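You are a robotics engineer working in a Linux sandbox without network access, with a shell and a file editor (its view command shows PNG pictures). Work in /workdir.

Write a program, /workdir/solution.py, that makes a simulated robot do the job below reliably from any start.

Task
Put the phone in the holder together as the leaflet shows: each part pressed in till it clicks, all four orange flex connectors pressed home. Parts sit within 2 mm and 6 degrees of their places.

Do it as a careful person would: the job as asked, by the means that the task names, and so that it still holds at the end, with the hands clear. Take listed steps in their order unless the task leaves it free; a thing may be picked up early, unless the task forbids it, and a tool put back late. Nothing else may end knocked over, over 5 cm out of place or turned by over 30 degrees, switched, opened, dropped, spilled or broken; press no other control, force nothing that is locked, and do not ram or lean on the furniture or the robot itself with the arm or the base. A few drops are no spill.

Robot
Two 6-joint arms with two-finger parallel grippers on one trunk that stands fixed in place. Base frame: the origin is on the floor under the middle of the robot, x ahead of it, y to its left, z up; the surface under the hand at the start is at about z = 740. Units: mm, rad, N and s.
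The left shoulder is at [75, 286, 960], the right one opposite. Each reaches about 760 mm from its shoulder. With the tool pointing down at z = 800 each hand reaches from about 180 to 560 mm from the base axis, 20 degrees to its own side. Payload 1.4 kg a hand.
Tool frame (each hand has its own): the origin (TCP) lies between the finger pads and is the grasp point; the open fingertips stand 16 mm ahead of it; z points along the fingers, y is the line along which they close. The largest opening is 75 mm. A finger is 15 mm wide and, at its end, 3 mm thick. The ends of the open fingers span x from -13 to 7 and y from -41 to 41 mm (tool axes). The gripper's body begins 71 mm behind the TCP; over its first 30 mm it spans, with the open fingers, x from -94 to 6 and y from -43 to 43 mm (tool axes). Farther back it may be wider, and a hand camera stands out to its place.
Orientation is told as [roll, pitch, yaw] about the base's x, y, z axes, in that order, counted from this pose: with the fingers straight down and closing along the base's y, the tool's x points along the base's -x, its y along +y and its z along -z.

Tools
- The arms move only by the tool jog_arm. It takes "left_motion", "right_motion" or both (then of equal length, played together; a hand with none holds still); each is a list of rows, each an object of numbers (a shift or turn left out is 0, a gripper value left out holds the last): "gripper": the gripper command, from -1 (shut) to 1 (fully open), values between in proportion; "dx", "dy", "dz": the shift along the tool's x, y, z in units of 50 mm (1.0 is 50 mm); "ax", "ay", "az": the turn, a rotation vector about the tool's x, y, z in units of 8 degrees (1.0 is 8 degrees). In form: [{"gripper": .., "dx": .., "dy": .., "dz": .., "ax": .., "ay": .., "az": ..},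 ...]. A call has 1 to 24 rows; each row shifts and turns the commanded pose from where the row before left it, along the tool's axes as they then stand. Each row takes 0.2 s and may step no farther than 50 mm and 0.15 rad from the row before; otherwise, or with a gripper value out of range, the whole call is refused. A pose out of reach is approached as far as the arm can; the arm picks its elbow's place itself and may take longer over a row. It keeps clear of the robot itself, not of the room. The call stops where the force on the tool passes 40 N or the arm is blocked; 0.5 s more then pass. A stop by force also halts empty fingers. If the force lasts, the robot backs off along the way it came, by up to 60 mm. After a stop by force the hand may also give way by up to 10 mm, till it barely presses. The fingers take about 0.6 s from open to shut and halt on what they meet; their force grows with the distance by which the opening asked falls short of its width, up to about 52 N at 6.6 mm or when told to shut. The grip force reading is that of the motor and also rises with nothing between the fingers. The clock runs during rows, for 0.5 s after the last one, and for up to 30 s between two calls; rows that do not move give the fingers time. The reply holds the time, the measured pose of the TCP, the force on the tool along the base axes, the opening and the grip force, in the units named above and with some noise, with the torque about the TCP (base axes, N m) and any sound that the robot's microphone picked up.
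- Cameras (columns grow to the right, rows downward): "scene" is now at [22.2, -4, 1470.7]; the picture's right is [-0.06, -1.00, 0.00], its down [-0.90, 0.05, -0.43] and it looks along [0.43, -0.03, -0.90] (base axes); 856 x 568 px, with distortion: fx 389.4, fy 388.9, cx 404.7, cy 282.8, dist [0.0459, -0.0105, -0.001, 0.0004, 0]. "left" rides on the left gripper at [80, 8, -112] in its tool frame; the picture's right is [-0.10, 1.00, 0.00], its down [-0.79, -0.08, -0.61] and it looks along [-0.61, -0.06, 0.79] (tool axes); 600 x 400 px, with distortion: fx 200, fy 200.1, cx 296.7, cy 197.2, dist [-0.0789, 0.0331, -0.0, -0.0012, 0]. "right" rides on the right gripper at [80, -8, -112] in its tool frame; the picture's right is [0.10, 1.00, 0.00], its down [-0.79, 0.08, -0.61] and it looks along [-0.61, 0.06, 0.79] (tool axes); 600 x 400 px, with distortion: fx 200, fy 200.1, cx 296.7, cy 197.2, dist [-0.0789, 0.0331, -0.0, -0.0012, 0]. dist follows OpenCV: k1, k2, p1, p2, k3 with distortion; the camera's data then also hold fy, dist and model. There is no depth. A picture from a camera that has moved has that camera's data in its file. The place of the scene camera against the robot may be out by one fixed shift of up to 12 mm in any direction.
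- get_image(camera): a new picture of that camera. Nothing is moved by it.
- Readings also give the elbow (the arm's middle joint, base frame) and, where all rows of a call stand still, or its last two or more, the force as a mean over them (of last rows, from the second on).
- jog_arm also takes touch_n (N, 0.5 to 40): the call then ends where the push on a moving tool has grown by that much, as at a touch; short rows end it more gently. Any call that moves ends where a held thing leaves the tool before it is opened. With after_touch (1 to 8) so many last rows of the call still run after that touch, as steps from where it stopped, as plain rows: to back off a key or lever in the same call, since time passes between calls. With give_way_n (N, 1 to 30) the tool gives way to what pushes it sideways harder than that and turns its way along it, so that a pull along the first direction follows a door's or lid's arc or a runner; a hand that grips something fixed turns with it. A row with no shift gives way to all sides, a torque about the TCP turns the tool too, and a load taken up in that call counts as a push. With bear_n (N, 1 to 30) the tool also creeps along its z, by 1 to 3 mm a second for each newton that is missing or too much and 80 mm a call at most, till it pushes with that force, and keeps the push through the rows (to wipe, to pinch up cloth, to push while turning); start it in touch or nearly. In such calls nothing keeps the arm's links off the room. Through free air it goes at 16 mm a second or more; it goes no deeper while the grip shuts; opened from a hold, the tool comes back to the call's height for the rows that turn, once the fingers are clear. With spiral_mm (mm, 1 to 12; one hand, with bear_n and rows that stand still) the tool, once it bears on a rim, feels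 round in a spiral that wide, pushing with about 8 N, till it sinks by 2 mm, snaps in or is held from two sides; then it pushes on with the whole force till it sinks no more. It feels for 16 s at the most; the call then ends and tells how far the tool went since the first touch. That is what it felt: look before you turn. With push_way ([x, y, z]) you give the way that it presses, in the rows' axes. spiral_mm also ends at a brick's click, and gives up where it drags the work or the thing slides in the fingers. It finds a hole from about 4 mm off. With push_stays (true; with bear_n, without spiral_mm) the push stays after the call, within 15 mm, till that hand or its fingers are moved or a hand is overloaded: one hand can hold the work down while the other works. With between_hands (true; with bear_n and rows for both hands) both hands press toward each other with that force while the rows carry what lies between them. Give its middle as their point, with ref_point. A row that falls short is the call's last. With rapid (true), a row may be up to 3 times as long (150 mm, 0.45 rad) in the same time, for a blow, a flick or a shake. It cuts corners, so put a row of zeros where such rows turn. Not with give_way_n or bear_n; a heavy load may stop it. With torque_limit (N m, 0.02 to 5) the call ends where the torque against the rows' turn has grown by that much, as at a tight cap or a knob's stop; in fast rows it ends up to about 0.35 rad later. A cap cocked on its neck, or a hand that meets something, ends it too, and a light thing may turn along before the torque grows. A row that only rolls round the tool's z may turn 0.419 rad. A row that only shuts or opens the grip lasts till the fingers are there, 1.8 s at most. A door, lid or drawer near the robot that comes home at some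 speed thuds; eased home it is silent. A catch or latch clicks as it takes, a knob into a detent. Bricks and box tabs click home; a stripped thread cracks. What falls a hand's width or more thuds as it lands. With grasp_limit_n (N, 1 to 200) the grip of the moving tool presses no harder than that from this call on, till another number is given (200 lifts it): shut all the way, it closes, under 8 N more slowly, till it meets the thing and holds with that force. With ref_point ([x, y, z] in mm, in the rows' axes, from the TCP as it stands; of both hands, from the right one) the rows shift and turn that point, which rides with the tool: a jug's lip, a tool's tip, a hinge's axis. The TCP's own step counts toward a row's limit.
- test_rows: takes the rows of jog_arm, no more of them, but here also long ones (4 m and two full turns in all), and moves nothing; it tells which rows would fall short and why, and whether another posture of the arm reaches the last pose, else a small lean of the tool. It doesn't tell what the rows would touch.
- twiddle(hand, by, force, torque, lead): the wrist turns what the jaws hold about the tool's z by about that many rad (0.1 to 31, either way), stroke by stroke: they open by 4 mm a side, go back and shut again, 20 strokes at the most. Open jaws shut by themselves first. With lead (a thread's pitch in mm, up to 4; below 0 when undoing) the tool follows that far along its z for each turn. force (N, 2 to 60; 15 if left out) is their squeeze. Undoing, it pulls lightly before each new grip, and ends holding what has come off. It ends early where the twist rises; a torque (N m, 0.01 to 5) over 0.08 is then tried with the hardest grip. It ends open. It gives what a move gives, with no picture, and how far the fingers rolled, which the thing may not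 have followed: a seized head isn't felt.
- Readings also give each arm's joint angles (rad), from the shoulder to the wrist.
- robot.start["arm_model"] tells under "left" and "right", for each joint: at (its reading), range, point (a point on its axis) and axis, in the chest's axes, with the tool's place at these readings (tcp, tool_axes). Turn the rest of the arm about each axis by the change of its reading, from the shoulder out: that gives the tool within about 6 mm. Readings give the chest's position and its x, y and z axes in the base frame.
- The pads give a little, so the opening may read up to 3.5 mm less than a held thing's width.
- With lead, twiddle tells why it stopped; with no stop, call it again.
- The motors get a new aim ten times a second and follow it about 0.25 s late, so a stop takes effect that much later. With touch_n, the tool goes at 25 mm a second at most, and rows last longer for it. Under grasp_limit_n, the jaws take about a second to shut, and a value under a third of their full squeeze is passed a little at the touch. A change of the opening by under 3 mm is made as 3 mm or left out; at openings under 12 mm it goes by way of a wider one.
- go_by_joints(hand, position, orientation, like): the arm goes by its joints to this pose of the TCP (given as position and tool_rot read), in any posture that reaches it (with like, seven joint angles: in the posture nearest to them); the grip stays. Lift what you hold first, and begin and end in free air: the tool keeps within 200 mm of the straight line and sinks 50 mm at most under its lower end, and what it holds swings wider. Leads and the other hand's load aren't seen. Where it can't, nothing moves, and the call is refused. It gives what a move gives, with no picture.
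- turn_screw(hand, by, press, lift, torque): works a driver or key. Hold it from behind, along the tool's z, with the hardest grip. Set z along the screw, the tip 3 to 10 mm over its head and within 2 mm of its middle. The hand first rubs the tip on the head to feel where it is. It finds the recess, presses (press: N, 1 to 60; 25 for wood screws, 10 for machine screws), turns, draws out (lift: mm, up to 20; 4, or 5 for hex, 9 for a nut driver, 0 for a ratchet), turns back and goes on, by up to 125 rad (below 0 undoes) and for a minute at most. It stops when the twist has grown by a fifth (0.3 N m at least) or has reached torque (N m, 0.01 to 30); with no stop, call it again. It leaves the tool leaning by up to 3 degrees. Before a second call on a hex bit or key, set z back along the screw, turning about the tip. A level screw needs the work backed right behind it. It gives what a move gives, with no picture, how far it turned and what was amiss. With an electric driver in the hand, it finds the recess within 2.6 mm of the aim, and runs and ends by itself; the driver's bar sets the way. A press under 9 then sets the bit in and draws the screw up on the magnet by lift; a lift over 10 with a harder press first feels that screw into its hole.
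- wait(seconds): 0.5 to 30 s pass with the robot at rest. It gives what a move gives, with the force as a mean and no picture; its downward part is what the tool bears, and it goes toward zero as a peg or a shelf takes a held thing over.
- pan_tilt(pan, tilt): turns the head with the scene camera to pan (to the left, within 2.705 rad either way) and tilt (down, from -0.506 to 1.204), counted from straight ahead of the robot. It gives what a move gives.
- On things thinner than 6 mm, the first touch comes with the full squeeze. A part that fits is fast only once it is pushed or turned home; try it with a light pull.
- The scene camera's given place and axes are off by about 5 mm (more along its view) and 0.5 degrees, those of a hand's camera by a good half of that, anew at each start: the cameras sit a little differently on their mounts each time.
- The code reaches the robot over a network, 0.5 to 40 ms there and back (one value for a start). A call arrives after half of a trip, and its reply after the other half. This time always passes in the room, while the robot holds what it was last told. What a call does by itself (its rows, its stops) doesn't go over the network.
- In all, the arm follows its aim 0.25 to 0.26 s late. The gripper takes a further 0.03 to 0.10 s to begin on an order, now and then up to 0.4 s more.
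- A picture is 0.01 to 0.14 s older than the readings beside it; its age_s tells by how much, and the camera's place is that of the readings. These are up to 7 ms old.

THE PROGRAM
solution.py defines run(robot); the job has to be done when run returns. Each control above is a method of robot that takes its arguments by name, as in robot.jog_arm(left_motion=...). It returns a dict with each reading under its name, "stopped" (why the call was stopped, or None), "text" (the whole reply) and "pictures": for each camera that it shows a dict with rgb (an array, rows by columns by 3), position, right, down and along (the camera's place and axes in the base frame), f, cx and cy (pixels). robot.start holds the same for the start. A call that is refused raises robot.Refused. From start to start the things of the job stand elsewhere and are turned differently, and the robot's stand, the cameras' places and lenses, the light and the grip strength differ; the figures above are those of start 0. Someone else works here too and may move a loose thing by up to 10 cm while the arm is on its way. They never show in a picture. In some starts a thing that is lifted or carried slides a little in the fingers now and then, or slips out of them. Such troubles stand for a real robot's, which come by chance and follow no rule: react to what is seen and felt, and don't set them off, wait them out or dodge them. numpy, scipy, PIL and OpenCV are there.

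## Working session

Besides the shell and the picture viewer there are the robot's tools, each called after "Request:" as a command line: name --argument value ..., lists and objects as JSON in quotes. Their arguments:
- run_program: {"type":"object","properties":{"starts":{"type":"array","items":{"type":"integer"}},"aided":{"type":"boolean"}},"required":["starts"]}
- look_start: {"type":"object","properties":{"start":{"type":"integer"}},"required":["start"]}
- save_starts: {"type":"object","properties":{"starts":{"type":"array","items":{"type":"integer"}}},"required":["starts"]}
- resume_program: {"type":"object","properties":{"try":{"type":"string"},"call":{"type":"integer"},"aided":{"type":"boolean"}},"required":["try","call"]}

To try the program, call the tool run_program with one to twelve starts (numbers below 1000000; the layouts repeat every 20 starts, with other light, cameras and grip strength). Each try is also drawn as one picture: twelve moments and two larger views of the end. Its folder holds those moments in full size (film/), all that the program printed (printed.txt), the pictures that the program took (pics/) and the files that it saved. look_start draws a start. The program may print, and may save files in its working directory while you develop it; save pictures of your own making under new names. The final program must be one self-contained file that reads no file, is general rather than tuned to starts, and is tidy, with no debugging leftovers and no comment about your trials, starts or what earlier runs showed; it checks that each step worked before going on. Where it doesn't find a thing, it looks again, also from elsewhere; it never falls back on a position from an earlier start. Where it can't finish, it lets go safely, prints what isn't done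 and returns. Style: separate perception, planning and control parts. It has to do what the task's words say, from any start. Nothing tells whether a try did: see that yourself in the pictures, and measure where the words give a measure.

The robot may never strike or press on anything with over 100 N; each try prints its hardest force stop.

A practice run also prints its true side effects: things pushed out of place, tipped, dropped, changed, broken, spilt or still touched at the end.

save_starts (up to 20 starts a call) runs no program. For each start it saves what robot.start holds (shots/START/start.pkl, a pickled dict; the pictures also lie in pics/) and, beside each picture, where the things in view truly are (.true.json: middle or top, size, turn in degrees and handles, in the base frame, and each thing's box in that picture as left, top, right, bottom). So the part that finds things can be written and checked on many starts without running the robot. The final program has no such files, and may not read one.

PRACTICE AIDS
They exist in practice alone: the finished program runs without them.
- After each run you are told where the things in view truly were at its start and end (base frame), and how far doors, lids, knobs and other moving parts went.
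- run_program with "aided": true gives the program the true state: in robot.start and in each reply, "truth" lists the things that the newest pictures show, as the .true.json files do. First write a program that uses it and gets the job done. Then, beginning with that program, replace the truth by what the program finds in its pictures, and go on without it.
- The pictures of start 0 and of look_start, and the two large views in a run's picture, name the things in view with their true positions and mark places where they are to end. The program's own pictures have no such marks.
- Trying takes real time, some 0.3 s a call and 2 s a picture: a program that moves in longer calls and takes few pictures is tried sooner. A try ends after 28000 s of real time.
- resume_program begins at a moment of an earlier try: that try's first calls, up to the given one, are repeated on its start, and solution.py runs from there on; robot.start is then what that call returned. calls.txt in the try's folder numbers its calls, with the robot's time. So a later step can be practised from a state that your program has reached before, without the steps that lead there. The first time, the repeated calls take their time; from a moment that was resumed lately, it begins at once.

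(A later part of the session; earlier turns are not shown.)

```bash
cd /workdir; cat src/g_plan.py src/e_world.py
```

```text
# ---------------------------------------------------------------------------
# Planning
# ---------------------------------------------------------------------------

LEANS = (0.0, 0.15, 0.3, 0.45, 0.6, -0.15, -0.3, -0.45, -0.6)
CLEARANCES = ((9, 2.5, 0), (6, 2.5, 0.6), (6, 1.5, 1.6), (4, 1, 3))    # room in the jaws, room round them, cost
CATCH = 1.2           # a part rests this far above its seat till it is pressed
SEAT_SHIFT, SEAT_TURN = 1.6, 0.08       # how well a part must lie to be pressed
PART_GAP, FINGER_GAP = 1.0, 1.8         # the least room under a part and under a finger when letting go
OTHER_WAY_ROUND = 3.0   # the cost of seating a part in another turn than the nearest
REPEAT_COST = 0.75      # the cost of a grip like an earlier one; it counts twice if that one missed
PINCH_COST = 4.0        # the cost of a grip that may catch what the part lies on
RELAY_COST = 5.0        # the cost of putting a part down to grip it anew
MAT_END, LEAFLET_SLOPE = 90.0, 0.65     # the hand keeps off the leaflet, which stands behind the mats
HAND_CORNERS = np.array([(x, y, z) for x, z in ((-94, -71), (-60, -40), (-4.5, 16), (95, -95), (6, 16))
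                         for y in (-45, 45)], float)

BODY_FRONT, BODY_TOP = 192.0, 872.0     # the hand and its camera keep off the robot's own stand
CAMERA_AT = (80, 0, -112)

Grasp = namedtuple("Grasp", "hold width opening cost at_end")
Transfer = namedtuple("Transfer", "arm grasp target cost")


@functools.lru_cache(maxsize=None)
def finger_points(narrow, wide):
    """Points on the undersides of both fingers between two openings (tool axes)."""
    profile = np.array([(6.5, -9.6, 7.7), (6.5, TIP, 2.6), (FAR_EDGE, TIP, 2.6), (-18.9, 1.8, 6), (-30, -11, 9)])
    points = []
    for start, end in zip(profile, profile[1:]):
        for x, z, thickness in np.linspace(start, end, 9):
            for y in np.linspace(narrow / 2, wide / 2 + thickness, math.ceil((wide - narrow) / 2 + thickness)):
                points += [(x, y, z), (x, -y, z)]
    return np.array(points)


def least_opening(width):
    return max(width + 4, 13.0)


def release_opening(tool, width, relief):
    """How wide the fingers can open at this pose to let go."""
    roomy = [width + room for room in (7, 10)
             if relief.rise_needed(apply(tool, finger_points(width, width + room)), 1.5) < -FINGER_GAP - 0.7]
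    return min(max([least_opening(width), *roomy]), 75.0)


def strain(arm, tool):
    """A cost for bringing the arm to this pose; infinite where it cannot or must not go."""
    hand = apply(tool, HAND_CORNERS)
    if (hand[:, 0] > MAT_END + LEAFLET_SLOPE * hand[:, 2]).any():
        return math.inf
    joints, miss = arm.joints_for(tool, Calibration.MIDDLE)
    room = np.minimum(joints - arm.kinematics.limits[0], arm.kinematics.limits[1] - joints)
    if miss > 0.1 or room.min() < 0.08 or joints[ELBOW] < LEAST_BEND:
        return math.inf
    x, _, z = apply(arm.kinematics.forward(joints)[0], [CAMERA_AT, (6, 43, -71), (6, -43, -71)]).T
    if ((x < BODY_FRONT) & (z < BODY_TOP)).any():
        return math.inf
    return 4 * max(0.0, 0.95 - joints[ELBOW]) + 4 * max(0.0, 0.25 - room.min()) + 0.5 * max(0.0, joints[0] - 0.7)


def grasp_frame(part, turn, lean, slide, height):
    """The tool's pose in a part's frame: pads centred slide ahead, lowest corner at height."""
    axes = rotation((0, 0, turn)) @ rotation((0, -lean, 0)) @ TOOL_DOWN
    corner = np.array([NEAR_EDGE if lean >= 0 else FAR_EDGE, 0, TIP])
    wedge = min(NEAR_EDGE - FAR_EDGE, (part.flank - max(height, 0)) / max(math.tan(abs(lean)), 1e-3))
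    ahead = slide - math.copysign(0.47 * wedge, lean)
    return pose((ahead * math.cos(turn), ahead * math.sin(turn), height) - axes @ corner, axes)


def grip_offsets(part, reach):
    """Where along a part the pads may lie, as shares of its reach, and whether that is its very end."""
    offsets = [] if part.round else [(share, False) for share in (0.3, 0.6) if share * reach <= 8]
    if reach < 12:
        offsets.append((0.6 if part.round else 1 + 1.5 / reach, True))
    return [(0.0, False)] + [(sign * share, at_end) for share, at_end in offsets for sign in (-1, 1)]


def may_pinch(relief, tool, width, opening):
    """Whether the fingers could come down too far here, and would then shut on something else."""
    shut, wide = (apply(raised(tool, -2), finger_points(gap, gap)) for gap in (width - 0.25, opening))
    return relief.rise_needed(shut, 0) > 0 > relief.rise_needed(wide, 0)


def grasps(part, at, relief):
    """The ways to grip a part that lies at this pose without touching anything else."""
    wanted = min(part.flank - 2.4, 1.5)
    for turn in np.linspace(0, 2 * math.pi, 12 if part.round else 4, endpoint=False):
        along, width = part.size[:2] if abs(math.cos(turn)) > 0.5 else part.size[1::-1]
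        for lean, (share, at_end) in itertools.product(LEANS, grip_offsets(part, along / 2)):
            if width > 65 or at_end and lean:
                continue
            tool = at @ grasp_frame(part, turn, lean, share * along / 2, wanted)
            repeats = sum(np.linalg.norm(twist_between(tool, earlier) * (1, 1, 0, 30, 30, 30)) < 6
                          for earlier in part.grips + part.misses)
            cost = (2.5 * abs(lean) + 0.5 * (lean < 0) + 1.2 * abs(share) + 2 * at_end
                    + 6 * abs(tool[2, 1]) + 3 * max(0.0, 0.85 + tool[2, 2]) + REPEAT_COST * repeats)
            for room, margin, tightness in CLEARANCES:
                opening = max(width + room, 13.0)
                rise = max(0.0, relief.rise_needed(apply(tool, finger_points(width, opening)), margin)) / at[2, 2]
                if wanted + rise <= max(part.flank - 1.8, 0.01):
                    hold = inverse(grasp_frame(part, turn, lean, share * along / 2, wanted + rise))
                    risky = may_pinch(relief, at @ inverse(hold), width, opening)
                    yield Grasp(hold, width, opening, cost + tightness + PINCH_COST * risky, at_end)
                    if not risky:
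                        break


def release_pose(target, hold, width, relief):
    """The tool's pose for letting go over target, and how far the part then drops."""
    tool = target @ inverse(hold)
    fingers = apply(tool, finger_points(width, least_opening(width)))
    drop = max(PART_GAP, relief.rise_needed(fingers) + FINGER_GAP)
    return raised(tool, drop), drop


def best_transfer(arms, at, options, targets, relief, favoured=None, bound=math.inf):
    """The cheapest way to take a part from at to one of the targets [(pose, cost)], or None."""
    candidates = []
    for grasp, (target, extra) in itertools.product(options, targets):
        release, drop = release_pose(target, grasp.hold, grasp.width, relief)
        turned = abs(yaw_of(release @ pose(axes=TOOL_DOWN)))
        if turned < 2.6:
            cost = grasp.cost + extra + 0.6 * (drop - PART_GAP) + 0.5 * turned
            candidates += [(cost + 0.6 * (arm is not favoured), arm, grasp, target, release) for arm in arms]
    best, known = None, {}
    for cost, arm, grasp, target, release in sorted(candidates, key=lambda candidate: candidate[0]):
        if cost >= bound:
            break
        for tool in (at @ inverse(grasp.hold), release):
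            key = (arm.side, tool[:3, :3].round(2).tobytes(), tool is release, target[:2, 3].tobytes())
            if cost < bound:
                cost += known[key] if key in known else known.setdefault(key, strain(arm, tool))
        if cost < bound:
            best, bound = Transfer(arm, grasp, target, cost), cost
    return best


def seat_targets(part, at):
    """The poses from which the part can be pressed home; the least turn from at costs nothing."""
    period, seat = 2 * math.pi / part.turns, raised(part.seat, CATCH)
    nearest = round(wrapped(yaw_of(at) - yaw_of(seat)) / period)
    return [(seat @ flat_pose(0, 0, 0, (nearest + k) * period), OTHER_WAY_ROUND * (k > 0)) for k in range(part.turns)]


def off_seat(part):
    """How far a part lies off its seat, as a share of what is allowed before pressing."""
    off = inverse(part.seat) @ part.pose
    turn = abs(wrapped(yaw_of(off), 2 * math.pi / part.turns))
    swing = turn * np.linalg.norm(part.size[:2]) / 2
    return max(np.linalg.norm(off[:2, 3]) / SEAT_SHIFT, turn / SEAT_TURN, swing / SEAT_SHIFT)


def can_be_dragged(part):
    """Whether a part lies a little beside its seat, and would slide there under a fingertip."""
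    off = (part.pose - part.seat)[:3, 3]
    return abs(off[2]) < 4 and 1.0 < np.linalg.norm(off[:2]) < min(7.0, 0.45 * part.size[:2].min())


def resting_places(world, part):
    """Free places where the part can be put down between two grips."""
    relief = Relief(world.bodies(part))
    radius = np.linalg.norm(part.size[:2]) / 2
    if part.flank < 1.5:
        spots = [(*other.post[:3, 3], 0.0) for other in world.parts.values()
                 if min(other.size[:2]) > 0.65 * min(part.size[:2])]
        radius += 4
    else:
        spots = [(x, y, 0.0, 0.0) for x in (-72 - radius, -110 - radius) for y in (0, -60, 60)]
        radius += 10
    disc_points = np.array([(r * math.cos(a), r * math.sin(a), 0) for r in np.linspace(0, radius, 12)
                            for a in np.linspace(0, 2 * math.pi, 60)])
    return [flat_pose(*spot) for spot in spots if relief.rise_needed(disc_points + spot[:3], 3) < 0.1]


def plan_transfer(world, arms, part, favoured):
    """How to bring a part to its seat, or else to a place from which it can be brought there."""
    relief = Relief(world.bodies(part))
    options = list(grasps(part, part.pose, relief))
    doubt = 2 * RELAY_COST * (tilt_of(part.pose) > 0.17)
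    targets = [(target, cost + doubt) for target, cost in seat_targets(part, part.pose)]
    best = best_transfer(arms, part.pose, [grasp for grasp in options if not grasp.at_end], targets, relief, favoured)
    if best and best.cost < RELAY_COST + 2:
        return best, relief
    for place in resting_places(world, part):
        for turn in (0.0, 0.6, -0.6, 1.57, -1.57):
            rest = place @ flat_pose(0, 0, 0, turn)
            bound = (best.cost if best else math.inf) - RELAY_COST
            first = best_transfer(arms, part.pose, options, [(raised(rest, 0.3), 0.0)], relief, favoured, bound)
            if first:
                firm = [grasp for grasp in grasps(part, rest, relief) if not grasp.at_end]
                targets = seat_targets(part, rest)
                second = best_transfer(arms, rest, firm, targets, relief, first.arm, bound - first.cost)
                if second:
                    best = first._replace(cost=first.cost + second.cost + RELAY_COST)
                    break
    if best is None:
        raise Trouble(f"no way was found to grip the {part.name} and bring it to its seat")
    return best, relief


def pressing_pose(spot, yaw, lean):
    """The tool with the lowest part of its shut fingers on spot."""
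    contact = NEAR_EDGE if lean > 0 else FAR_EDGE if lean < 0 else (NEAR_EDGE + FAR_EDGE) / 2
    return tool_pose(spot, yaw, lean) @ pose((-contact, 0, 0))


def plan_press(arms, spot, relief, favoured, yaws=(0.0, 0.5, -0.5, 1.57, -1.57), lean_cost=3.5, failed=()):
    """The arm and the pose with which to press on spot; poses like those that failed are shunned."""
    best = (math.inf, None, None)
    for arm, yaw, lean in itertools.product(arms, yaws, LEANS):
        tool = pressing_pose(spot, yaw, lean)
        cost = lean_cost * abs(lean) + 0.5 * (lean != 0) + 0.5 * (lean < 0) + 0.2 * abs(yaw)
        cost += 0.3 * np.linalg.norm(twist_between(arm.tool, tool)[3:]) if arm is favoured else 0.9
        cost += 3 * max(0.0, relief.rise_needed(apply(tool, finger_points(-SHUT_OVERLAP, -SHUT_OVERLAP))))
        cost += 0.7 * sum(np.linalg.norm(twist_between(other, tool)[3:]) < 0.35 for other in failed)
        if cost < best[0]:
            cost += strain(arm, tool)
            if cost < best[0]:
                best = (cost, arm, tool)
    if best[1] is None:
        raise Trouble(f"no hand can press at {np.round(spot)}")
    return best[1:]


def plan_push(arms, stop, shift, relief, favoured):
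    """The arm, and the poses between which its shut fingers push the phone's frame off a stop."""
    spot, outward = BY_STOPS[stop], OUTWARD[stop]
    yaws = (1.57, -1.57) if outward[0] < 0 else (0.0,)      # the fingers' far edge slopes too much to push with
    arm, tool = plan_press(arms, spot + 14 * outward, relief, favoured, yaws)
    fingers = apply(tool, finger_points(-SHUT_OVERLAP, -SHUT_OVERLAP)) - spot
    start, end = (clearance - (fingers[fingers[:, 2] < height] @ outward).min()
                  for clearance, height in ((max(shift @ outward, 0) + 7, 12), (-9, 5)))
    return arm, shifted(tool, start * outward), shifted(tool, end * outward)


def viewpoint(arms, spot, favoured, close=False):
    """The arm and the pose from which a hand's camera looks steeply down on spot (x, y, z).

    Leaning the hand ahead brings its camera down for a close look.
    """
    height, leans, sight = (38.0, (0.6, 0.45, 0.3, 0.15, 0.0), -0.75) if close else (47.0, LEANS[:4], -0.385)
    best = (math.inf, None, None)
    for arm, yaw, lean in itertools.product(arms, (0.0, 0.8, -0.8, 1.57, -1.57), leans):
        tool = tool_pose((0, 0, height), yaw, lean)
        camera = tool @ arm.mount
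        ray = camera[:3, :3] @ (0, sight, 1)
        tool = shifted(tool, spot - camera[:3, 3] - ray * (spot[2] - camera[2, 3]) / ray[2])
        cost = 4 * abs(lean - leans[0]) + 0.4 * abs(yaw) + 0.6 * (arm is not favoured)
        if cost < best[0]:
            best = min(best, (cost + strain(arm, tool), arm, tool), key=lambda choice: choice[0])
    if best[1] is None:
        raise Trouble(f"no hand can look at {np.round(spot)}")
    return best[1:]


def nearest_reachable(arm, spots, height):
    """The tool's pose over the first of these spots that the arm reaches with ease."""
    poses = [(tool_pose((*spot, height), lean=lean), 0.3 * k + 6 * lean)
             for k, spot in enumerate(spots) for lean in LEANS[:3]]
    return min(poses, key=lambda choice: choice[1] + strain(arm, choice[0]))[0]
# ---------------------------------------------------------------------------
# Perception: the workplace as known so far
# ---------------------------------------------------------------------------

USABLE_ROWS = 224
FLAT = np.eye(6)[[0, 1, 5]]


class Part:
    """A loose part.  Its pose is that of the middle of its underside, None while unknown."""

    def __init__(self, name, base, seat, turns):
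        self.name, self.base, self.seat_on_base, self.turns = name, base, pose(seat), turns
        self.mesh, self.dull_mesh = Mesh(SHAPES[name]), Mesh(SHAPES[name], 0.5)
        self.round, self.faint = name in ROUND, name in FAINT
        high = self.mesh.quads.max((0, 1))
        self.size = high * (2, 2, 1)
        self.small = self.size[:2].max() < 24
        self.flank = SHAPES[name][0][-1 if len(SHAPES[name][0]) == 4 else 6]
        self.box = np.array([(x, y, z) for x, y in corners(*high[:2]) for z in (0, high[2])])
        x, y, turn = POSTS[name]
        self.post = flat_pose(x, y, POST, math.radians(turn))
        self.post_outline = apply(self.post, 0.7 * self.box[::2])[:, :2]
        grid = np.array(list(itertools.product(np.linspace(-1, 1, 21), repeat=2)))
        grid = grid[np.linalg.norm(grid, axis=1) < (1.01 if self.round else 2)]
        self.underside = np.c_[grid * high[:2], np.zeros(len(grid))]
        self.pose, self.views, self.last_seen = None, [], None
        self.grips, self.misses, self.presses = [], [], []      # the tool's poses at each of these
        self.doubted = []                                       # where a close view did not show it
        self.surveyed = self.done = False

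    @property
    def seat(self):
        return self.base.pose @ self.seat_on_base if self.base else self.seat_on_base

    def lose(self, near=None):
        """Forget where the part is; near tells where to look first."""
        self.pose, self.views, self.last_seen = None, [], None if near is None else near[:2]

    def settle_in(self):
        """Note that the part has clicked home."""
        at = self.pose if self.pose is not None and self.over_seat else self.seat
        self.pose, self.done = flat_pose(*at[:2, 3], self.seat[2, 3], yaw_of(at)), True

    def ruled_out(self, at):
        """Whether the fingers have tried there time and again, and found nothing."""
        return sum(np.linalg.norm((tip_of(failed) - at[:3, 3])[:2]) < 10 for failed in self.misses) >= 3

    @property
    def over_seat(self):
        return np.linalg.norm((self.pose - self.seat)[:3, 3]) < 4


class Connector:
    """A flap that swings about the x axis of its hinge and lies along +y when home."""

    def __init__(self, name, base, hinge, width, angle):
        self.name, self.base, self.hinge_on_base, self.angle = name, base, flat_pose(*hinge), angle
        self.width, self.done = width, False
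        self.mesh = Mesh([block("orange", 0, FLAP_LENGTH / 2, width, FLAP_LENGTH, 0.3, 0.6),
                          block("tan", 0, FLAP_LENGTH - 2.1, width, 4.2, 0.6, 0.8),
                          block("black", 0, PLUG_AT, width - 2, 1.4, -0.8, 0.3)])

    @property
    def hinge(self):
        return self.base.pose @ self.hinge_on_base if self.base else self.hinge_on_base

    def body(self, base_pose=np.eye(4)):
        return Body(self.mesh, base_pose @ self.hinge_on_base @ pose(axes=rotation((self.angle, 0, 0))))


class World:
    """The fixed things, the parts and the connectors."""

    def __init__(self):
        self.parts = {}
        for name, base, seat, turns in STEPS:
            self.parts[name] = Part(name, self.parts.get(base), seat, turns)
        posts = [("post", part.post_outline, MAT, POST) for part in self.parts.values()]
        self.fixed = Body(Mesh(HOLDER + MATS + GRID + posts), pose())
        self.connectors = {name: Connector(name, self.parts.get(base), *rest) for name, base, *rest in CONNECTORS}

    def bodies_of(self, part, at, dull=False):
        flaps = [flap.body(at) for flap in self.connectors.values() if flap.base is part]
        return [Body(part.dull_mesh if dull else part.mesh, at)] + flaps

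    def bodies(self, without=None):
        bodies = [self.fixed] + [flap.body() for flap in self.connectors.values() if flap.base is None]
        for part in self.parts.values():
            if part.pose is not None and part is not without:
                bodies += self.bodies_of(part, part.pose)
        return bodies


class Relief:
    """The height of everything known, on a grid over the workplace."""

    SCALE, CORNER, SIZE = 2.0, np.array([-260.0, -440.0]), (1760, 920)

    def __init__(self, bodies):
        quads = np.concatenate([apply(body.pose, body.mesh.quads[body.mesh.normals @ body.pose[2, :3] > 1e-6])
                                for body in bodies])
        tops, outlines = quads[:, :, 2].max(1), np.int32((quads[:, :, :2] - self.CORNER) * self.SCALE * 16)
        self.heights = {0: np.zeros(self.SIZE, np.float32)}
        for k in np.argsort(tops):
            cv2.fillConvexPoly(self.heights[0], outlines[k], float(tops[k]), cv2.LINE_8, 4)

    def under(self, points, margin=0):
        """The greatest height within margin of each point."""
        if margin not in self.heights:
            size = 2 * round(margin * self.SCALE) + 1
            round_patch = cv2.getStructuringElement(cv2.MORPH_ELLIPSE, (size, size))
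            self.heights[margin] = cv2.dilate(self.heights[0], round_patch)
        cells = np.rint((points[..., :2] - self.CORNER) * self.SCALE).astype(int)
        return self.heights[margin][cells[..., 1].clip(0, self.SIZE[0] - 1), cells[..., 0].clip(0, self.SIZE[1] - 1)]

    def rise_needed(self, points, margin=1.0):
        """How far the points must go up to be clear of everything."""
        return float((self.under(points, margin) - points[:, 2]).max())


def snapshot(arm):
    """A view from the hand's camera, at the pose that the arm's calibration expects."""
    picture = arm.robot.get_image(camera=arm.side)["pictures"][arm.side]
    arm.read_pose = camera_of(picture) @ inverse(arm.given_mount)
    arm.joints = arm.kinematics.solve(arm.read_pose, arm.joints)[0]
    opening = arm.opening or -SHUT_OVERLAP
    return View(*straighten(picture, USABLE_ROWS, arm.blur), arm.tool @ arm.mount,
                finger_faces(opening, arm.mount), opening)


def locate_camera(arm, world, view, held=()):
    """Find the true pose of a view's camera, and teach it to the arm.

    held lists point sets, in tool axes, of what rides with the hand.
    """
    fingers = view.fingers
    view.fingers = fingers + [("finger", apply(inverse(arm.mount), points)) for points in held]
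    expected, doubt, slope = arm.calibration.expect(arm.joints, arm.mount)
    view.camera = expected
    rough = np.sqrt(np.diag(doubt)[:3].max()) > 4
    information = track(view, world.bodies(), 4 * doubt, (8, 4, 2, 1) if rough else (4, 2, 1))
    noise = 2 * np.linalg.inv(information + np.diag(LEVER ** 2) * 1e-4) + np.diag((0.03 / LEVER) ** 2)
    view.fingers = fingers
    arm.calibration.learn(slope, twist_between(expected, view.camera), noise)


def fit_mount(arm, views, bodies):
    """Find how the camera sits on the hand, and its blur, from the fingers in these views."""
    window = (176, 152, 424, 212)
    for soften, rounds in ((3.0, 4), (1.2, 3), (0.0, 5)):
        def residuals(twist):
            for view in views:
                view.fingers = finger_faces(view.opening, nudged(arm.given_mount, twist))
                drawn = view.drawn(window, bodies, soften=soften)[0]
                yield view.seen(window, soften), drawn, crop(view.valid, window), 5 + 2 * soften
        twist = fit(lambda twist: list(residuals(twist)), twist_between(arm.given_mount, arm.mount),
                    (0.4 + soften / 3) / LEVER, np.r_[[2.5] * 3, [0.004] * 3], rounds, np.zeros(6))[0]
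        remount(arm, nudged(arm.given_mount, twist))

    def misfit(blur):
        for view in views:
            view.lens.blur = blur
        return sum((compare(*pair)[0] ** 2).sum() for pair in residuals(twist))
    arm.blur = min(np.arange(0.4, 2.0, 0.1), key=misfit)


def remount(arm, mount):
    """Take a better pose of the camera on the hand, keeping what was learnt of the camera."""
    arm.calibration.state[30:] += arm.mount[:3, 3] - mount[:3, 3]
    arm.mount = mount


def fit_part(world, part, start, views, basis=FLAT, spread=(2, 2, 0.1), softenings=(1.5, 0.0)):
    """A part's pose fitted to views, from start on, along the twists in basis (its own axes)."""
    others = world.bodies(part)
    if part.round or part.faint and start[2, 3] > FLOOR - 1:
        basis, spread = basis[basis[:, 5] == 0], np.array(spread)[basis[:, 5] == 0]
    reach = np.linalg.norm(part.size) / 2
    steps = 0.3 / (np.linalg.norm(basis[:, :3], axis=1) + reach * np.linalg.norm(basis[:, 3:], axis=1))
    values = np.zeros(len(basis))

    def posed(values):
        return start @ nudged(pose(), values @ basis)

    for soften in softenings:
        frames = []
        for view in views:
            window = view.window(apply(posed(values), part.box), 6 + 2 * soften)
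            if window:
                frames.append((view, window, view.seen(window, soften)))

        def residuals(values):
            return [(seen, view.drawn(window, others, world.bodies_of(part, posed(values)), soften)[0],
                     crop(view.valid, window), 4 + 2 * soften) for view, window, seen in frames]
        values = fit(residuals, values, steps * (1 + soften), spread, 5, np.zeros(len(basis)))[0]
    return posed(values)
```

```bash
cd /workdir; cat src/d_arm.py; cat dev/x2.py
```

```text
# ---------------------------------------------------------------------------
# Control: one arm
# ---------------------------------------------------------------------------

TOOL_DOWN = np.diag([-1.0, 1.0, -1.0])
TIP, NEAR_EDGE, FAR_EDGE = 16.0, 7.0, -4.5      # the fingers' end face in tool axes: its z, and its ends in x
UP = np.array([0.0, 0.0, 1.0])
MOVING_JOINTS, ELBOW = [0, 1, 3, 4, 5, 6], 2
FRICTION = np.array([3.3, 3.3, 0.8, 7.5, 8.0, 6.5]) / 1000     # how far each joint trails its command
STIFFNESS = np.array([230, 470, 280, 12, 10.5, 10])            # N m for each radian that a joint is held back
RUN_UP = np.array([9, 12, 8, -22, 20, 20]) / 1000              # a last stretch that takes up all play
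RUN_UP_LENGTH = 7.5
LEAST_BEND = 0.6    # with a straighter elbow, friction reads as a great force
BLOCKED = 13.0      # an upward force that is more than friction shows
ASTRAY = 4.0        # a hand that keeps missing its goal by this much is held back by something
ABOVE_ALL = 36.0    # no part of the work reaches this height


class Trouble(Exception):
    """A step did not go as planned."""


def tool_pose(tip, yaw=0.0, lean=0.0):
    """The tool with the middle of its fingertips at tip, turned by yaw, leaning ahead by lean."""
    axes = rotation((0, 0, yaw)) @ rotation((0, -lean, 0)) @ TOOL_DOWN
    return pose(np.asarray(tip, float) - TIP * axes[:, 2], axes)


def tip_of(tool):
    return apply(tool, (0, 0, TIP))


def shifted(transform, shift):
    return pose(shift) @ transform


def raised(transform, height):
    return shifted(transform, height * UP)


class Kinematics:
    """The arm's chain of joints, as the robot describes it, in the base frame."""

    def __init__(self, model, chest):
        self.zero = np.array(model["at"], float)[MOVING_JOINTS]
        self.limits = np.array(model["range"], float)[MOVING_JOINTS].T
        self.points = apply(chest, model["point"])[MOVING_JOINTS]
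        self.axes = np.array([unit(chest[:3, :3] @ model["axis"][k]) for k in MOVING_JOINTS])
        u, _, v = np.linalg.svd(np.array(model["tool_axes"], float).T)
        self.tool = chest @ pose(model["tcp"], u @ v)

    def forward(self, joints):
        """The tool's pose and its Jacobian."""
        turn, shift, axes, points = np.eye(3), np.zeros(3), np.empty((6, 3)), np.empty((6, 3))
        for k, angle in enumerate(joints - self.zero):
            axes[k], points[k] = turn @ self.axes[k], turn @ self.points[k] + shift
            turn = turn @ rotation(self.axes[k] * angle)
            shift = points[k] - turn @ self.points[k]
        tool = pose(shift, turn) @ self.tool
        return tool, np.vstack([np.cross(axes, tool[:3, 3] - points).T, axes.T])

    def solve(self, goal, joints, forward=None):
        """Joint angles near the given ones that reach goal, and by how much they miss it."""
        before = math.inf
        for _ in range(40):
            tool, jacobian = (forward or self.forward)(joints)
            miss = twist_between(tool, goal) * LEVER
            distance = np.linalg.norm(miss)
            if distance < 0.005 or abs(before - distance) < 0.01 * distance:
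                break
            before, jacobian = distance, jacobian * LEVER[:, None]
            step = np.linalg.solve(jacobian.T @ jacobian + 9 * np.eye(6), jacobian.T @ miss)
            joints = np.clip(joints + step / max(1.0, np.abs(step).max() / 0.5), *self.limits)
        return joints, distance


class Calibration:
    """Where the tool truly is in the workplace at given joint readings; learnt from each look.

    A Kalman filter over the joints' play, offsets, sag and scale, the pose of the arm's
    foot, and a shift of the tool.
    """

    SPREAD = np.r_[[0.003] * 6, [0.04] * 6, [0.04] * 6, [0.015] * 6, [25] * 3, [0.02] * 3, [1.5] * 3]
    MIDDLE = np.array([0.4, 0.7, 1.7, 0.7, 1.57, 0.4])

    def __init__(self, kinematics, workplace):
        self.kinematics, self.to_workplace = kinematics, inverse(workplace)
        self.state, self.covariance = np.zeros(len(self.SPREAD)), np.diag(self.SPREAD ** 2)
        self.last_joints = self.MIDDLE

    def _terms(self, joints):
        """For each joint, the factors of its play, offset, sag and scale."""
        tool, jacobian = self.kinematics.forward(joints)
        to_weight = tool[:3, :3] @ (-30, 0, -130)
        load = (jacobian[2] + jacobian[3] * to_weight[1] - jacobian[4] * to_weight[0]) / 300
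        return np.array([np.exp(-np.abs(joints - self.last_joints) / 0.15), np.ones(6), load, joints - self.MIDDLE])

    def forward(self, joints):
        """The tool's true pose and its Jacobian, in the workplace frame."""
        errors = (self._terms(joints) * self.state[:24].reshape(4, 6)).sum(0)
        tool, jacobian = self.kinematics.forward(joints + errors)
        foot = pose(self.state[24:27], rotation(self.state[27:30])) @ self.to_workplace
        return foot @ tool @ pose(self.state[30:]), (foot[:3, :3] @ jacobian.reshape(2, 3, 6)).reshape(6, 6)

    def expect(self, joints, mount):
        """The camera's expected pose, the covariance of that, and its slope by the state."""
        kept = np.r_[self._terms(joints)[0], np.ones(27)]
        self.state, self.last_joints = self.state * kept, joints
        self.covariance = self.covariance * np.outer(kept, kept) + np.diag((1 - kept ** 2) * self.SPREAD ** 2)
        self.covariance[:6, :6] += np.eye(6) * 0.001 ** 2
        tool, jacobian = self.forward(joints)
        camera = tool @ mount
        by_joint = jacobian_at(jacobian, camera[:3, 3] - tool[:3, 3])
        by_foot = jacobian_at(np.eye(6), camera[:3, 3] - self.state[24:27])
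        by_tool = np.vstack([tool[:3, :3], np.zeros((3, 3))])
        slope = np.hstack([by_joint * factors for factors in self._terms(joints)] + [by_foot, by_tool])
        return camera, slope @ self.covariance @ slope.T, slope

    def learn(self, slope, surprise, noise):
        gain = self.covariance @ slope.T @ np.linalg.inv(slope @ self.covariance @ slope.T + noise)
        self.state = self.state + gain @ surprise
        self.covariance = self.covariance - gain @ slope @ self.covariance
        self.covariance = (self.covariance + self.covariance.T) / 2


def jacobian_at(jacobian, offset):
    """The Jacobian of a point that rides at this offset from the one it was given for."""
    return np.vstack([jacobian[:3] + np.cross(jacobian[3:].T, offset).T, jacobian[3:]])


def gripper_row(opening):
    return {"gripper": float(np.clip(opening / 37.5 - 1, -1, 1))}


class Arm:
    """Moves one arm by true poses in the workplace frame."""

    def __init__(self, robot, side, sounds):
        self.robot, self.sounds = robot, sounds
        self.side, self.sign = side, 1 if side == "left" else -1
        start = robot.start
        chest = pose(start["chest position"], np.array(start["chest axes"], float).T)
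        self.kinematics = Kinematics(start["arm_model"][side], chest)
        self.calibration = Calibration(self.kinematics, pose((0, 0, TABLE)))
        self.take_reading(start)
        self.command = self.joints
        self.sag = np.zeros(6)      # how far the joints hang behind their command, friction aside
        self.mount = self.given_mount = inverse(self.read_pose) @ camera_of(start["pictures"][side])
        self.blur = 0.8
        self.way_out, self.due = [], []

    def take_reading(self, reply):
        axes = Rotation.from_euler("xyz", reply[self.side + "_tool_rot"]).as_matrix() @ TOOL_DOWN
        self.read_pose = pose(reply[self.side + "_position"], axes)
        guess = np.array(reply[self.side + "_joint angles"], float)[MOVING_JOINTS]
        self.joints = self.kinematics.solve(self.read_pose, guess)[0]
        self.opening = float(reply[self.side + "_gripper_width"])
        self.force = np.array(reply[self.side + "_force"], float)

    @property
    def latched(self):
        """Whether the part at hand was heard to click home, and not to pop out again."""
        return bool(self.sounds) and self.sounds[-1] != "pop"

    @property
    def tool(self):
        return self.calibration.forward(self.joints)[0]

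    def levers(self, joints):
        """How the fingertips move with each joint."""
        tool, jacobian = self.calibration.forward(joints)
        return jacobian_at(jacobian, TIP * tool[:3, 2])[:3]

    def joints_for(self, goal, near=None):
        return self.kinematics.solve(goal, self.joints if near is None else near, self.calibration.forward)

    def joints_in_passing(self, goal, near):
        """Joint angles that put the fingertips where goal has them; the hand leans rather than stretch the arm."""
        joints = self.joints_for(goal, near)[0].copy()
        if joints[ELBOW] < LEAST_BEND:
            joints[ELBOW], free = LEAST_BEND, [0, 1, 3]
            for _ in range(6):
                miss = tip_of(goal) - tip_of(self.calibration.forward(joints)[0])
                joints[free] += np.linalg.solve(self.levers(joints)[:, free], miss).clip(-0.2, 0.2)
        return joints

    def joints_along(self, goals, stride):
        """Joint angles, a row apart: the way out if one is due, then through these poses.

        The fingertips go straight; the hand turns as it would if each joint moved evenly.
        """
        path, self.due = [self.joints] + self.due, []
        for goal in goals:
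            first = path[-1]
            start = self.calibration.forward(first)[0]
            twist = twist_between(start, goal)
            last = self.joints_in_passing(goal, first if np.linalg.norm(twist * LEVER) < 60 else Calibration.MIDDLE)
            count = max(1, math.ceil(max(np.linalg.norm(twist[:3]) / stride, np.abs(last - first).max() / 0.16)))
            for share in np.arange(1, count) / count:
                joints = first + share * (last - first)
                tool, tip = self.calibration.forward(joints)[0], tip_of(start) + share * (tip_of(goal) - tip_of(start))
                path.append(self.joints_in_passing(shifted(tool, tip - tip_of(tool)), joints))
            path.append(last)
        return path[1:]

    def rows_through(self, path):
        """Rows that take the commanded pose through these joint angles in turn."""
        rows, here = [], self.kinematics.forward(self.command)[0]
        for joints in path:
            start, there = here, self.kinematics.forward(joints)[0]
            twist = twist_between(start, there)
            count = max(1, math.ceil(max(np.linalg.norm(twist[:3]) / 49, np.linalg.norm(twist[3:]) / 0.148)))
            for k in range(count):
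                before, here = here, nudged(start, twist * (k + 1) / count)
                step = inverse(before) @ here
                values = np.r_[step[:3, 3] / 50, np.degrees(rotation_vector(step[:3, :3])) / 8]
                rows.append(dict(zip(("dx", "dy", "dz", "ax", "ay", "az"), map(float, values))))
        return rows

    def play(self, rows, **options):
        for first in range(0, len(rows), 24):
            reply = self.robot.jog_arm(**{self.side + "_motion": rows[first:first + 24]}, **options)
            self.take_reading(reply)
            self.sounds += re.findall("snap|click|pop", str(reply.get("heard")))
            if reply["stopped"]:
                self.command = self.joints
                raise Trouble(f"the {self.side} arm stopped: {reply['stopped']}")
            if "out of reach" in reply["text"]:
                self.resume()
                raise Trouble(f"the {self.side} arm fell short")

    def resume(self):
        """Go on from where the hand is, whatever it was last told."""
        self.command = self.joints + self.sag

    def run(self, path, rest=1, opening=None):
        """Lead the joints through these angles; a new opening is made once the hand is up."""
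        led = [joints + self.sag for joints in path]
        rows = self.rows_through(led) + [{}] * rest
        if opening is not None:
            heights = [tip_of(self.calibration.forward(joints)[0])[2] for joints in [self.joints] + path]
            up = int(np.argmax(np.array(heights) >= min(max(heights) - 1, ABOVE_ALL)))
            first = min(len(self.rows_through(led[:up])) + (up > 0), len(rows) - 1)
            rows[first] = {**rows[first], **gripper_row(opening)}
        self.play(rows)
        self.command = led[-1]

    def with_friction(self, path):
        """The path with each joint led by its friction, the way that it is then moving."""
        led, before, lead = [], self.joints, np.zeros(6)
        for joints in path:
            lead = np.clip(lead + 5 * (joints - before), -FRICTION, FRICTION)
            led.append(joints + lead)
            before = joints
        return led

    def move(self, *goals, stride=40.0, **options):
        """Go straight through poses."""
        self.run(self.with_friction(self.joints_along(goals, stride)), **options)

    def approach(self, goal, via=(), tolerance=math.inf, stride=40.0, **options):
        """Come down on goal through free air, all joints ending in the same direction each time.

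        The sag is learnt from each attempt, and each is judged a little more leniently than the
        one before; a click ends them.  After a long swing the joints' play lies anywhere, so
        that attempt does not count.  Returns the fingertips' error.
        """
        *path, last = self.joints_along([*via, raised(goal, RUN_UP_LENGTH)], stride)
        joints, miss = self.joints_for(goal, last)
        if miss > 0.5:
            raise Trouble(f"the {self.side} arm cannot reach {tip_of(goal).round()}")
        levers = self.levers(joints)
        run_up = RUN_UP + np.linalg.pinv(levers) @ (-RUN_UP_LENGTH * UP - levers @ RUN_UP)
        lead, path = FRICTION * np.sign(RUN_UP), self.with_friction(path)
        self.way_out, sag, misses = [joints - run_up * share for share in (0.3, 1)], self.sag, 0
        heard, swung = len(self.sounds), abs(joints[0] - self.joints[0]) > 0.08
        for attempt in range(24):
            self.run(path + [joints + lead - run_up * share for share in (1, 1, 2 / 3, 1 / 3, 0)], **options)
            error = tip_of(self.tool) - tip_of(goal)
            if self.latched and len(self.sounds) > heard:
                return error
            if self.force[2] > BLOCKED and error[2] > 0.5:
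                self.sag = sag
                raise Trouble(f"the {self.side} hand has come down on something")
            if self.force[2] < BLOCKED:
                trust = 0.9 if np.linalg.norm(error) > (3 if attempt else 2) else 0.35 if attempt > 1 else 0.5
                self.sag = self.sag + (joints - self.joints) * trust
            else:
                self.sag = self.sag - 0.25 * run_up
            near = np.linalg.norm(error * (1, 1, 0.5 if error[2] > 0 else 0.8)) < tolerance * (1 + 0.09 * attempt)
            if near and (attempt or not swung):
                return error
            misses += np.linalg.norm(error) > ASTRAY
            if misses > 3:
                break
            path = self.with_friction(self.way_out)
        self.sag = sag
        self.resume()
        raise Trouble(f"the {self.side} hand does not get to {tip_of(goal).round()}")

    def leave(self):
        """Begin the next motion by going back the way that the last approach came."""
        self.due = self.way_out

    def push_on(self, depth):
        """Carry the command straight down, whatever the fingers meet."""
        here = self.kinematics.forward(self.command)[0]
        self.run([self.kinematics.solve(raised(here, -step), self.command)[0] - self.sag
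                  for step in np.linspace(0, depth, math.ceil(depth / 2.5) + 1)[1:]], rest=0)

    def touch_down(self, gap):
        """Go down till the fingertips rest lightly on what lies about gap below them."""
        for step in (gap + 1.5, 1.5, 1.5, 1.5):
            before = tip_of(self.tool)[2]
            self.push_on(step)
            if self.force[2] > 8 or before - tip_of(self.tool)[2] < step - 1.2:
                return

    def bear(self, *forces):
        """Push on what the fingertips rest on with each of these forces in turn."""
        give = self.levers(self.joints) / 1000 / STIFFNESS
        self.run([self.joints + force @ give for force in forces], rest=0)

    def grip(self, opening, **options):
        self.play([gripper_row(opening)], **options)

    def holds(self, width):
        return abs(self.opening - width) < 2.5
import pickle, time
LOG=[]; PICS=[]; EV=[]
LAYOUTS=[(376,0),(526,100),(376,100),(476,-50),(426,100),(376,150),(426,50),(376,-50),(476,0),(476,100),(476,50)]
def f1(a,n=1):
    if isinstance(a,(np.ndarray,float,np.floating)): return str(np.round(np.asarray(a,float),n).tolist()).replace(', ',' ').replace('.0 ',' ').replace('-0 ','0 ').replace('.0]',']')
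    return str(a)
class Spy:
    def __init__(s,r):
        s.r=r; s.start=r.start; s.Refused=r.Refused; s.truth={t['name']:t for t in r.start.get('truth',[])}; s.clock=s.tilt=0; s.fresh=set(); s.origin=(0,0); s.out=open('notes.txt','w')
    def __getattr__(s,n):
        def call(**kw):
            out=getattr(s.r,n)(**kw)
            if n=='get_image':
                s.pic=out['pictures'][kw['camera']]; s.fresh={t['name'] for t in out.get('truth') or []}
                for t in out.get('truth') or []: s.truth[t['name']]=t
                if kw['camera']=='scene' and s.truth and s.origin==(0,0): s.origin=max(LAYOUTS,key=lambda o:sum(np.hypot(t['centre'][0]-o[0]-p[0],t['centre'][1]-o[1]-p[1])<4 for t in s.truth.values() for p in POSTS.values()))
            for t in out.get('truth') or []:
                if t['name']=='phone frame' and abs(t['tilt']-s.tilt)>0.5: s.tilt=t['tilt']; note('FRAME',t['centre'],t['tilt'],loud=True)
            s.clock=out.get('clock',s.clock)
            LOG.append((n,kw,{k:v for k,v in out.items() if k not in('pictures','text')}))
            if n!='get_image':
                extra=[l for l in out['text'].split('\n') if not l.startswith(('clock','left_','right_','chest','head','truth','left joints','right joints','heard','stops so far'))]
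                if extra: note('>>',' | '.join(extra)[:200],loud=True)
                if out.get('heard') and 'snap' not in str(out['heard']): note('HEARD',out['heard'],loud=True)
            return out
        return call
def note(tag,*a,loud=False):
    line=' '.join([f'{SPY.clock:.0f} c{len(LOG)} p{len(PICS)-1}',tag,*map(f1,a)]); SPY.out.write(line+'\n'); SPY.out.flush()
    if loud: print(line[:160])
def tr(name,at=None):
    if name not in SPY.fresh: return 'T?'
    t=SPY.truth[name]; c=np.array(t['centre'],float)-(*SPY.origin,740)
    if at is None: return f"T {c[0]:.0f} {c[1]:.0f} {c[2]:.0f} y{t.get('yaw',-90)+90} t{t.get('tilt')} {t.get('now','')}"
    p=JOB.world.parts[name]; e=c-apply(at,(0,0,p.size[2]/2))
    return f"T{f1(e)} y{57.3*wrapped(math.radians(t['yaw']+90)-yaw_of(at),2*math.pi/min(p.turns,4)):.0f} t{t['tilt']}/{57.3*tilt_of(at):.0f}"
def wrap(owner,name):
    def deco(f):
        old=getattr(owner,name) if owner else globals()[name]
        new=lambda *a,**k: f(old,*a,**k)
        setattr(owner,name,new) if owner else globals().__setitem__(name,new)
    return deco
@wrap(Calibration,'learn')
def _(old,cal,slope,surprise,noise):
    SPY.surprise=surprise; old(cal,slope,surprise,noise)
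@wrap(Job,'look')
def _(old,job,arm,held=(),view=None):
    v=old(job,arm,held,view); W=job.world; v.surprise=SPY.surprise; held=[h for h in held if len(h)==8]
    PICS.append(dict(call=len(LOG),side=arm.side,pic=SPY.pic,camera=v.camera,mount=arm.mount,opening=v.opening,blur=arm.blur,joints=arm.joints,surprise=v.surprise,parts={n:p.pose for n,p in W.parts.items()},flaps={n:c.angle for n,c in W.connectors.items()},truth={n:SPY.truth[n] for n in SPY.fresh},tag=TAG[:],hold=HOLD[0] if len(held) else None))
    if len(held): note('held',v.surprise*LEVER,tr(TAG[1],arm.tool@HOLD[0]))
    elif np.abs(v.surprise*LEVER).max()>4 and TAG[0]!='cal': note('surprise',v.surprise*LEVER)
    return v
TAG=['cal','']; HOLD=[None]
@wrap(Job,'calibrate')
def _(old,job,arm):
    h=old(job,arm); note('touch',arm.side,h,arm.force,twist_between(arm.given_mount,arm.mount)*LEVER,arm.blur)
@wrap(Job,'search')
def _(old,job,part):
    TAG[:]='search',part.name; was={n for n,p in job.world.parts.items() if p.pose is not None}; again=part.surveyed
    old(job,part); note('search',part.name,[n[:5] for n,p in job.world.parts.items() if p.pose is not None and n not in was],part.pose[:3,3],tr(part.name,part.pose),loud=again)
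@wrap(None,'confirm')
def _(old,world,part,view):
    before=part.pose; old(world,part,view)
    if part.pose is None: note('GONE',part.name,tr(part.name,before),loud=True)
    elif part.pose is before: note('TRUSTED',part.name,tr(part.name,before),loud=True)
    else: note('hover',part.name[:8],part.pose[:3,3],twist_between(before,part.pose)[[0,1,2,5]]*(1,1,1,57),f'{evidence(world,part,part.pose,[view])[1]:.2f}',tr(part.name,part.pose))
@wrap(Job,'transfer')
def _(old,job,part):
    TAG[:]='hover',part.name; old(job,part)
@wrap(Job,'pick_up')
def _(old,job,arm,part,grasp):
    n=len(LOG); h=HOLD[0]=old(job,arm,part,grasp); R=grasp.hold
    note('grip',arm.side[0],(h-R)[:3,3],arm.opening,grasp.width,'lean',float(np.arcsin(R[0,2])),'yaw',57*yaw_of(arm.tool@pose(axes=TOOL_DOWN)),'n',len(LOG)-n); TAG[0]='held'; return h
@wrap(Job,'observe')
def _(old,job,arm,part,*expected):
    TAG[0]='put'; old(job,arm,part,*expected); expected=expected[0]; ref=part.seat if np.linalg.norm((expected-part.seat)[:2,3])<10 else expected
    d=lambda at:np.r_[(at-ref)[:2,3],57.3*wrapped(yaw_of(at)-yaw_of(ref),2*math.pi/part.turns)]
    PICS[-1]['expected']=expected
    if part.pose is None: note('NOT THERE',part.name,d(expected),tr(part.name,ref),loud=True)
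    else: note('put',part.name[:8],d(expected),d(part.pose),f'{evidence(job.world,part,part.pose,part.views)[1]:.2f}',tr(part.name,ref),len(part.views),loud=ref is not expected and off_seat(part)>1)
@wrap(Job,'press')
def _(old,job,arm,gap,sway=0):
    n=len(LOG); z=tip_of(arm.tool); old(job,arm,gap,sway); r=arm.latched
    if r and TAG[1] in JOB.world.parts:
        p=JOB.world.parts[TAG[1]]
        for t in LOG[-1][2].get('truth') or []:
            if t['name']==TAG[1]: FINAL[TAG[1]]=(np.zeros(3),57.3*wrapped(math.radians(t['yaw']+90),2*math.pi/min(4,p.turns)),t['tilt']-2)
    note('press',TAG[1][:8],r,arm.force,z,tip_of(arm.tool)-z,arm.side[0],f'{tilt_of(arm.tool@pose(axes=TOOL_DOWN)):.2f}','n',len(LOG)-n,loud=sway and (not r or any(len(c[1].get(arm.side+'_motion',()))>8 for c in LOG[n:]))); return r
@wrap(Job,'drag')
def _(old,job,part):
    n=len(LOG); old(job,part); note('drag',part.name,len(LOG)-n,loud=True)
@wrap(Job,'plug_in')
def _(old,job,flap):
    TAG[:]='flap',flap.name; old(job,flap)
    if flap.base and SPY.truth:
        job.park(job.active); SPY.pan_tilt(pan=0,tilt=0.54); SPY.get_image(camera='scene'); report()
def report():
    for n,p in JOB.world.parts.items():
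        if n in SPY.fresh and p.done:
            t=SPY.truth[n]; e=np.array(t['centre'],float)-(*SPY.origin,740)-apply(p.seat,(0,0,p.size[2]/2)); y=57.3*wrapped(math.radians(t['yaw']+90),2*math.pi/min(4,p.turns))
            FINAL[n]=(e,y,t['tilt'])
FINAL={}
@wrap(None,'flap_angle')
def _(old,world,flap,view):
    a=old(world,flap,view); note('flap',flap.name[:8],float(a),tr(flap.name),loud=a>0.2); return a
@wrap(None,'frame_shifts')
def _(old,world,view):
    s=old(world,view); t=SPY.truth.get('phone frame') if 'phone frame' in SPY.fresh else None
    if s[:,2].max()>2.4: note('SHIFTS',s[:,2].round(),s[:,:2].mean(0),t and (t['centre'],t['tilt'],t['yaw']),loud=True)
    return s
@wrap(Job,'back_off')
def _(old,job):
    import sys
    if sys.exc_info()[1]: note('TROUBLE',sys.exc_info()[1],loud=True)
    old(job)
_init=Job.__init__
def init(job,robot):
    global JOB; JOB=job; _init(job,robot)
Job.__init__=init
_run=run
def run(robot):
    global SPY; SPY=Spy(robot); t=time.time()
    try:
        _run(SPY)
        SPY.get_image(camera='scene'); W=JOB.world; report()
        if SPY.truth: note('FINAL unseen',[n[:5] for n in W.parts if n not in FINAL],*[f'{n[:5]} {f1(e)} y{y:.0f} t{t}' for n,(e,y,t) in FINAL.items() if np.abs(e).max()>1.3 or abs(y)>2.5 or t>1],loud=True)
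        print('done',sum(p.done for p in W.parts.values()),sum(c.done for c in W.connectors.values()),'clock',round(SPY.clock),'calls',len(LOG),'pics',len(PICS),'real',round(time.time()-t),'cpu',round(time.process_time()))
    finally:
        LOG.append(('origin',{},{'origin':SPY.origin})); pickle.dump((LOG,PICS),open('log.pkl','wb'))
```

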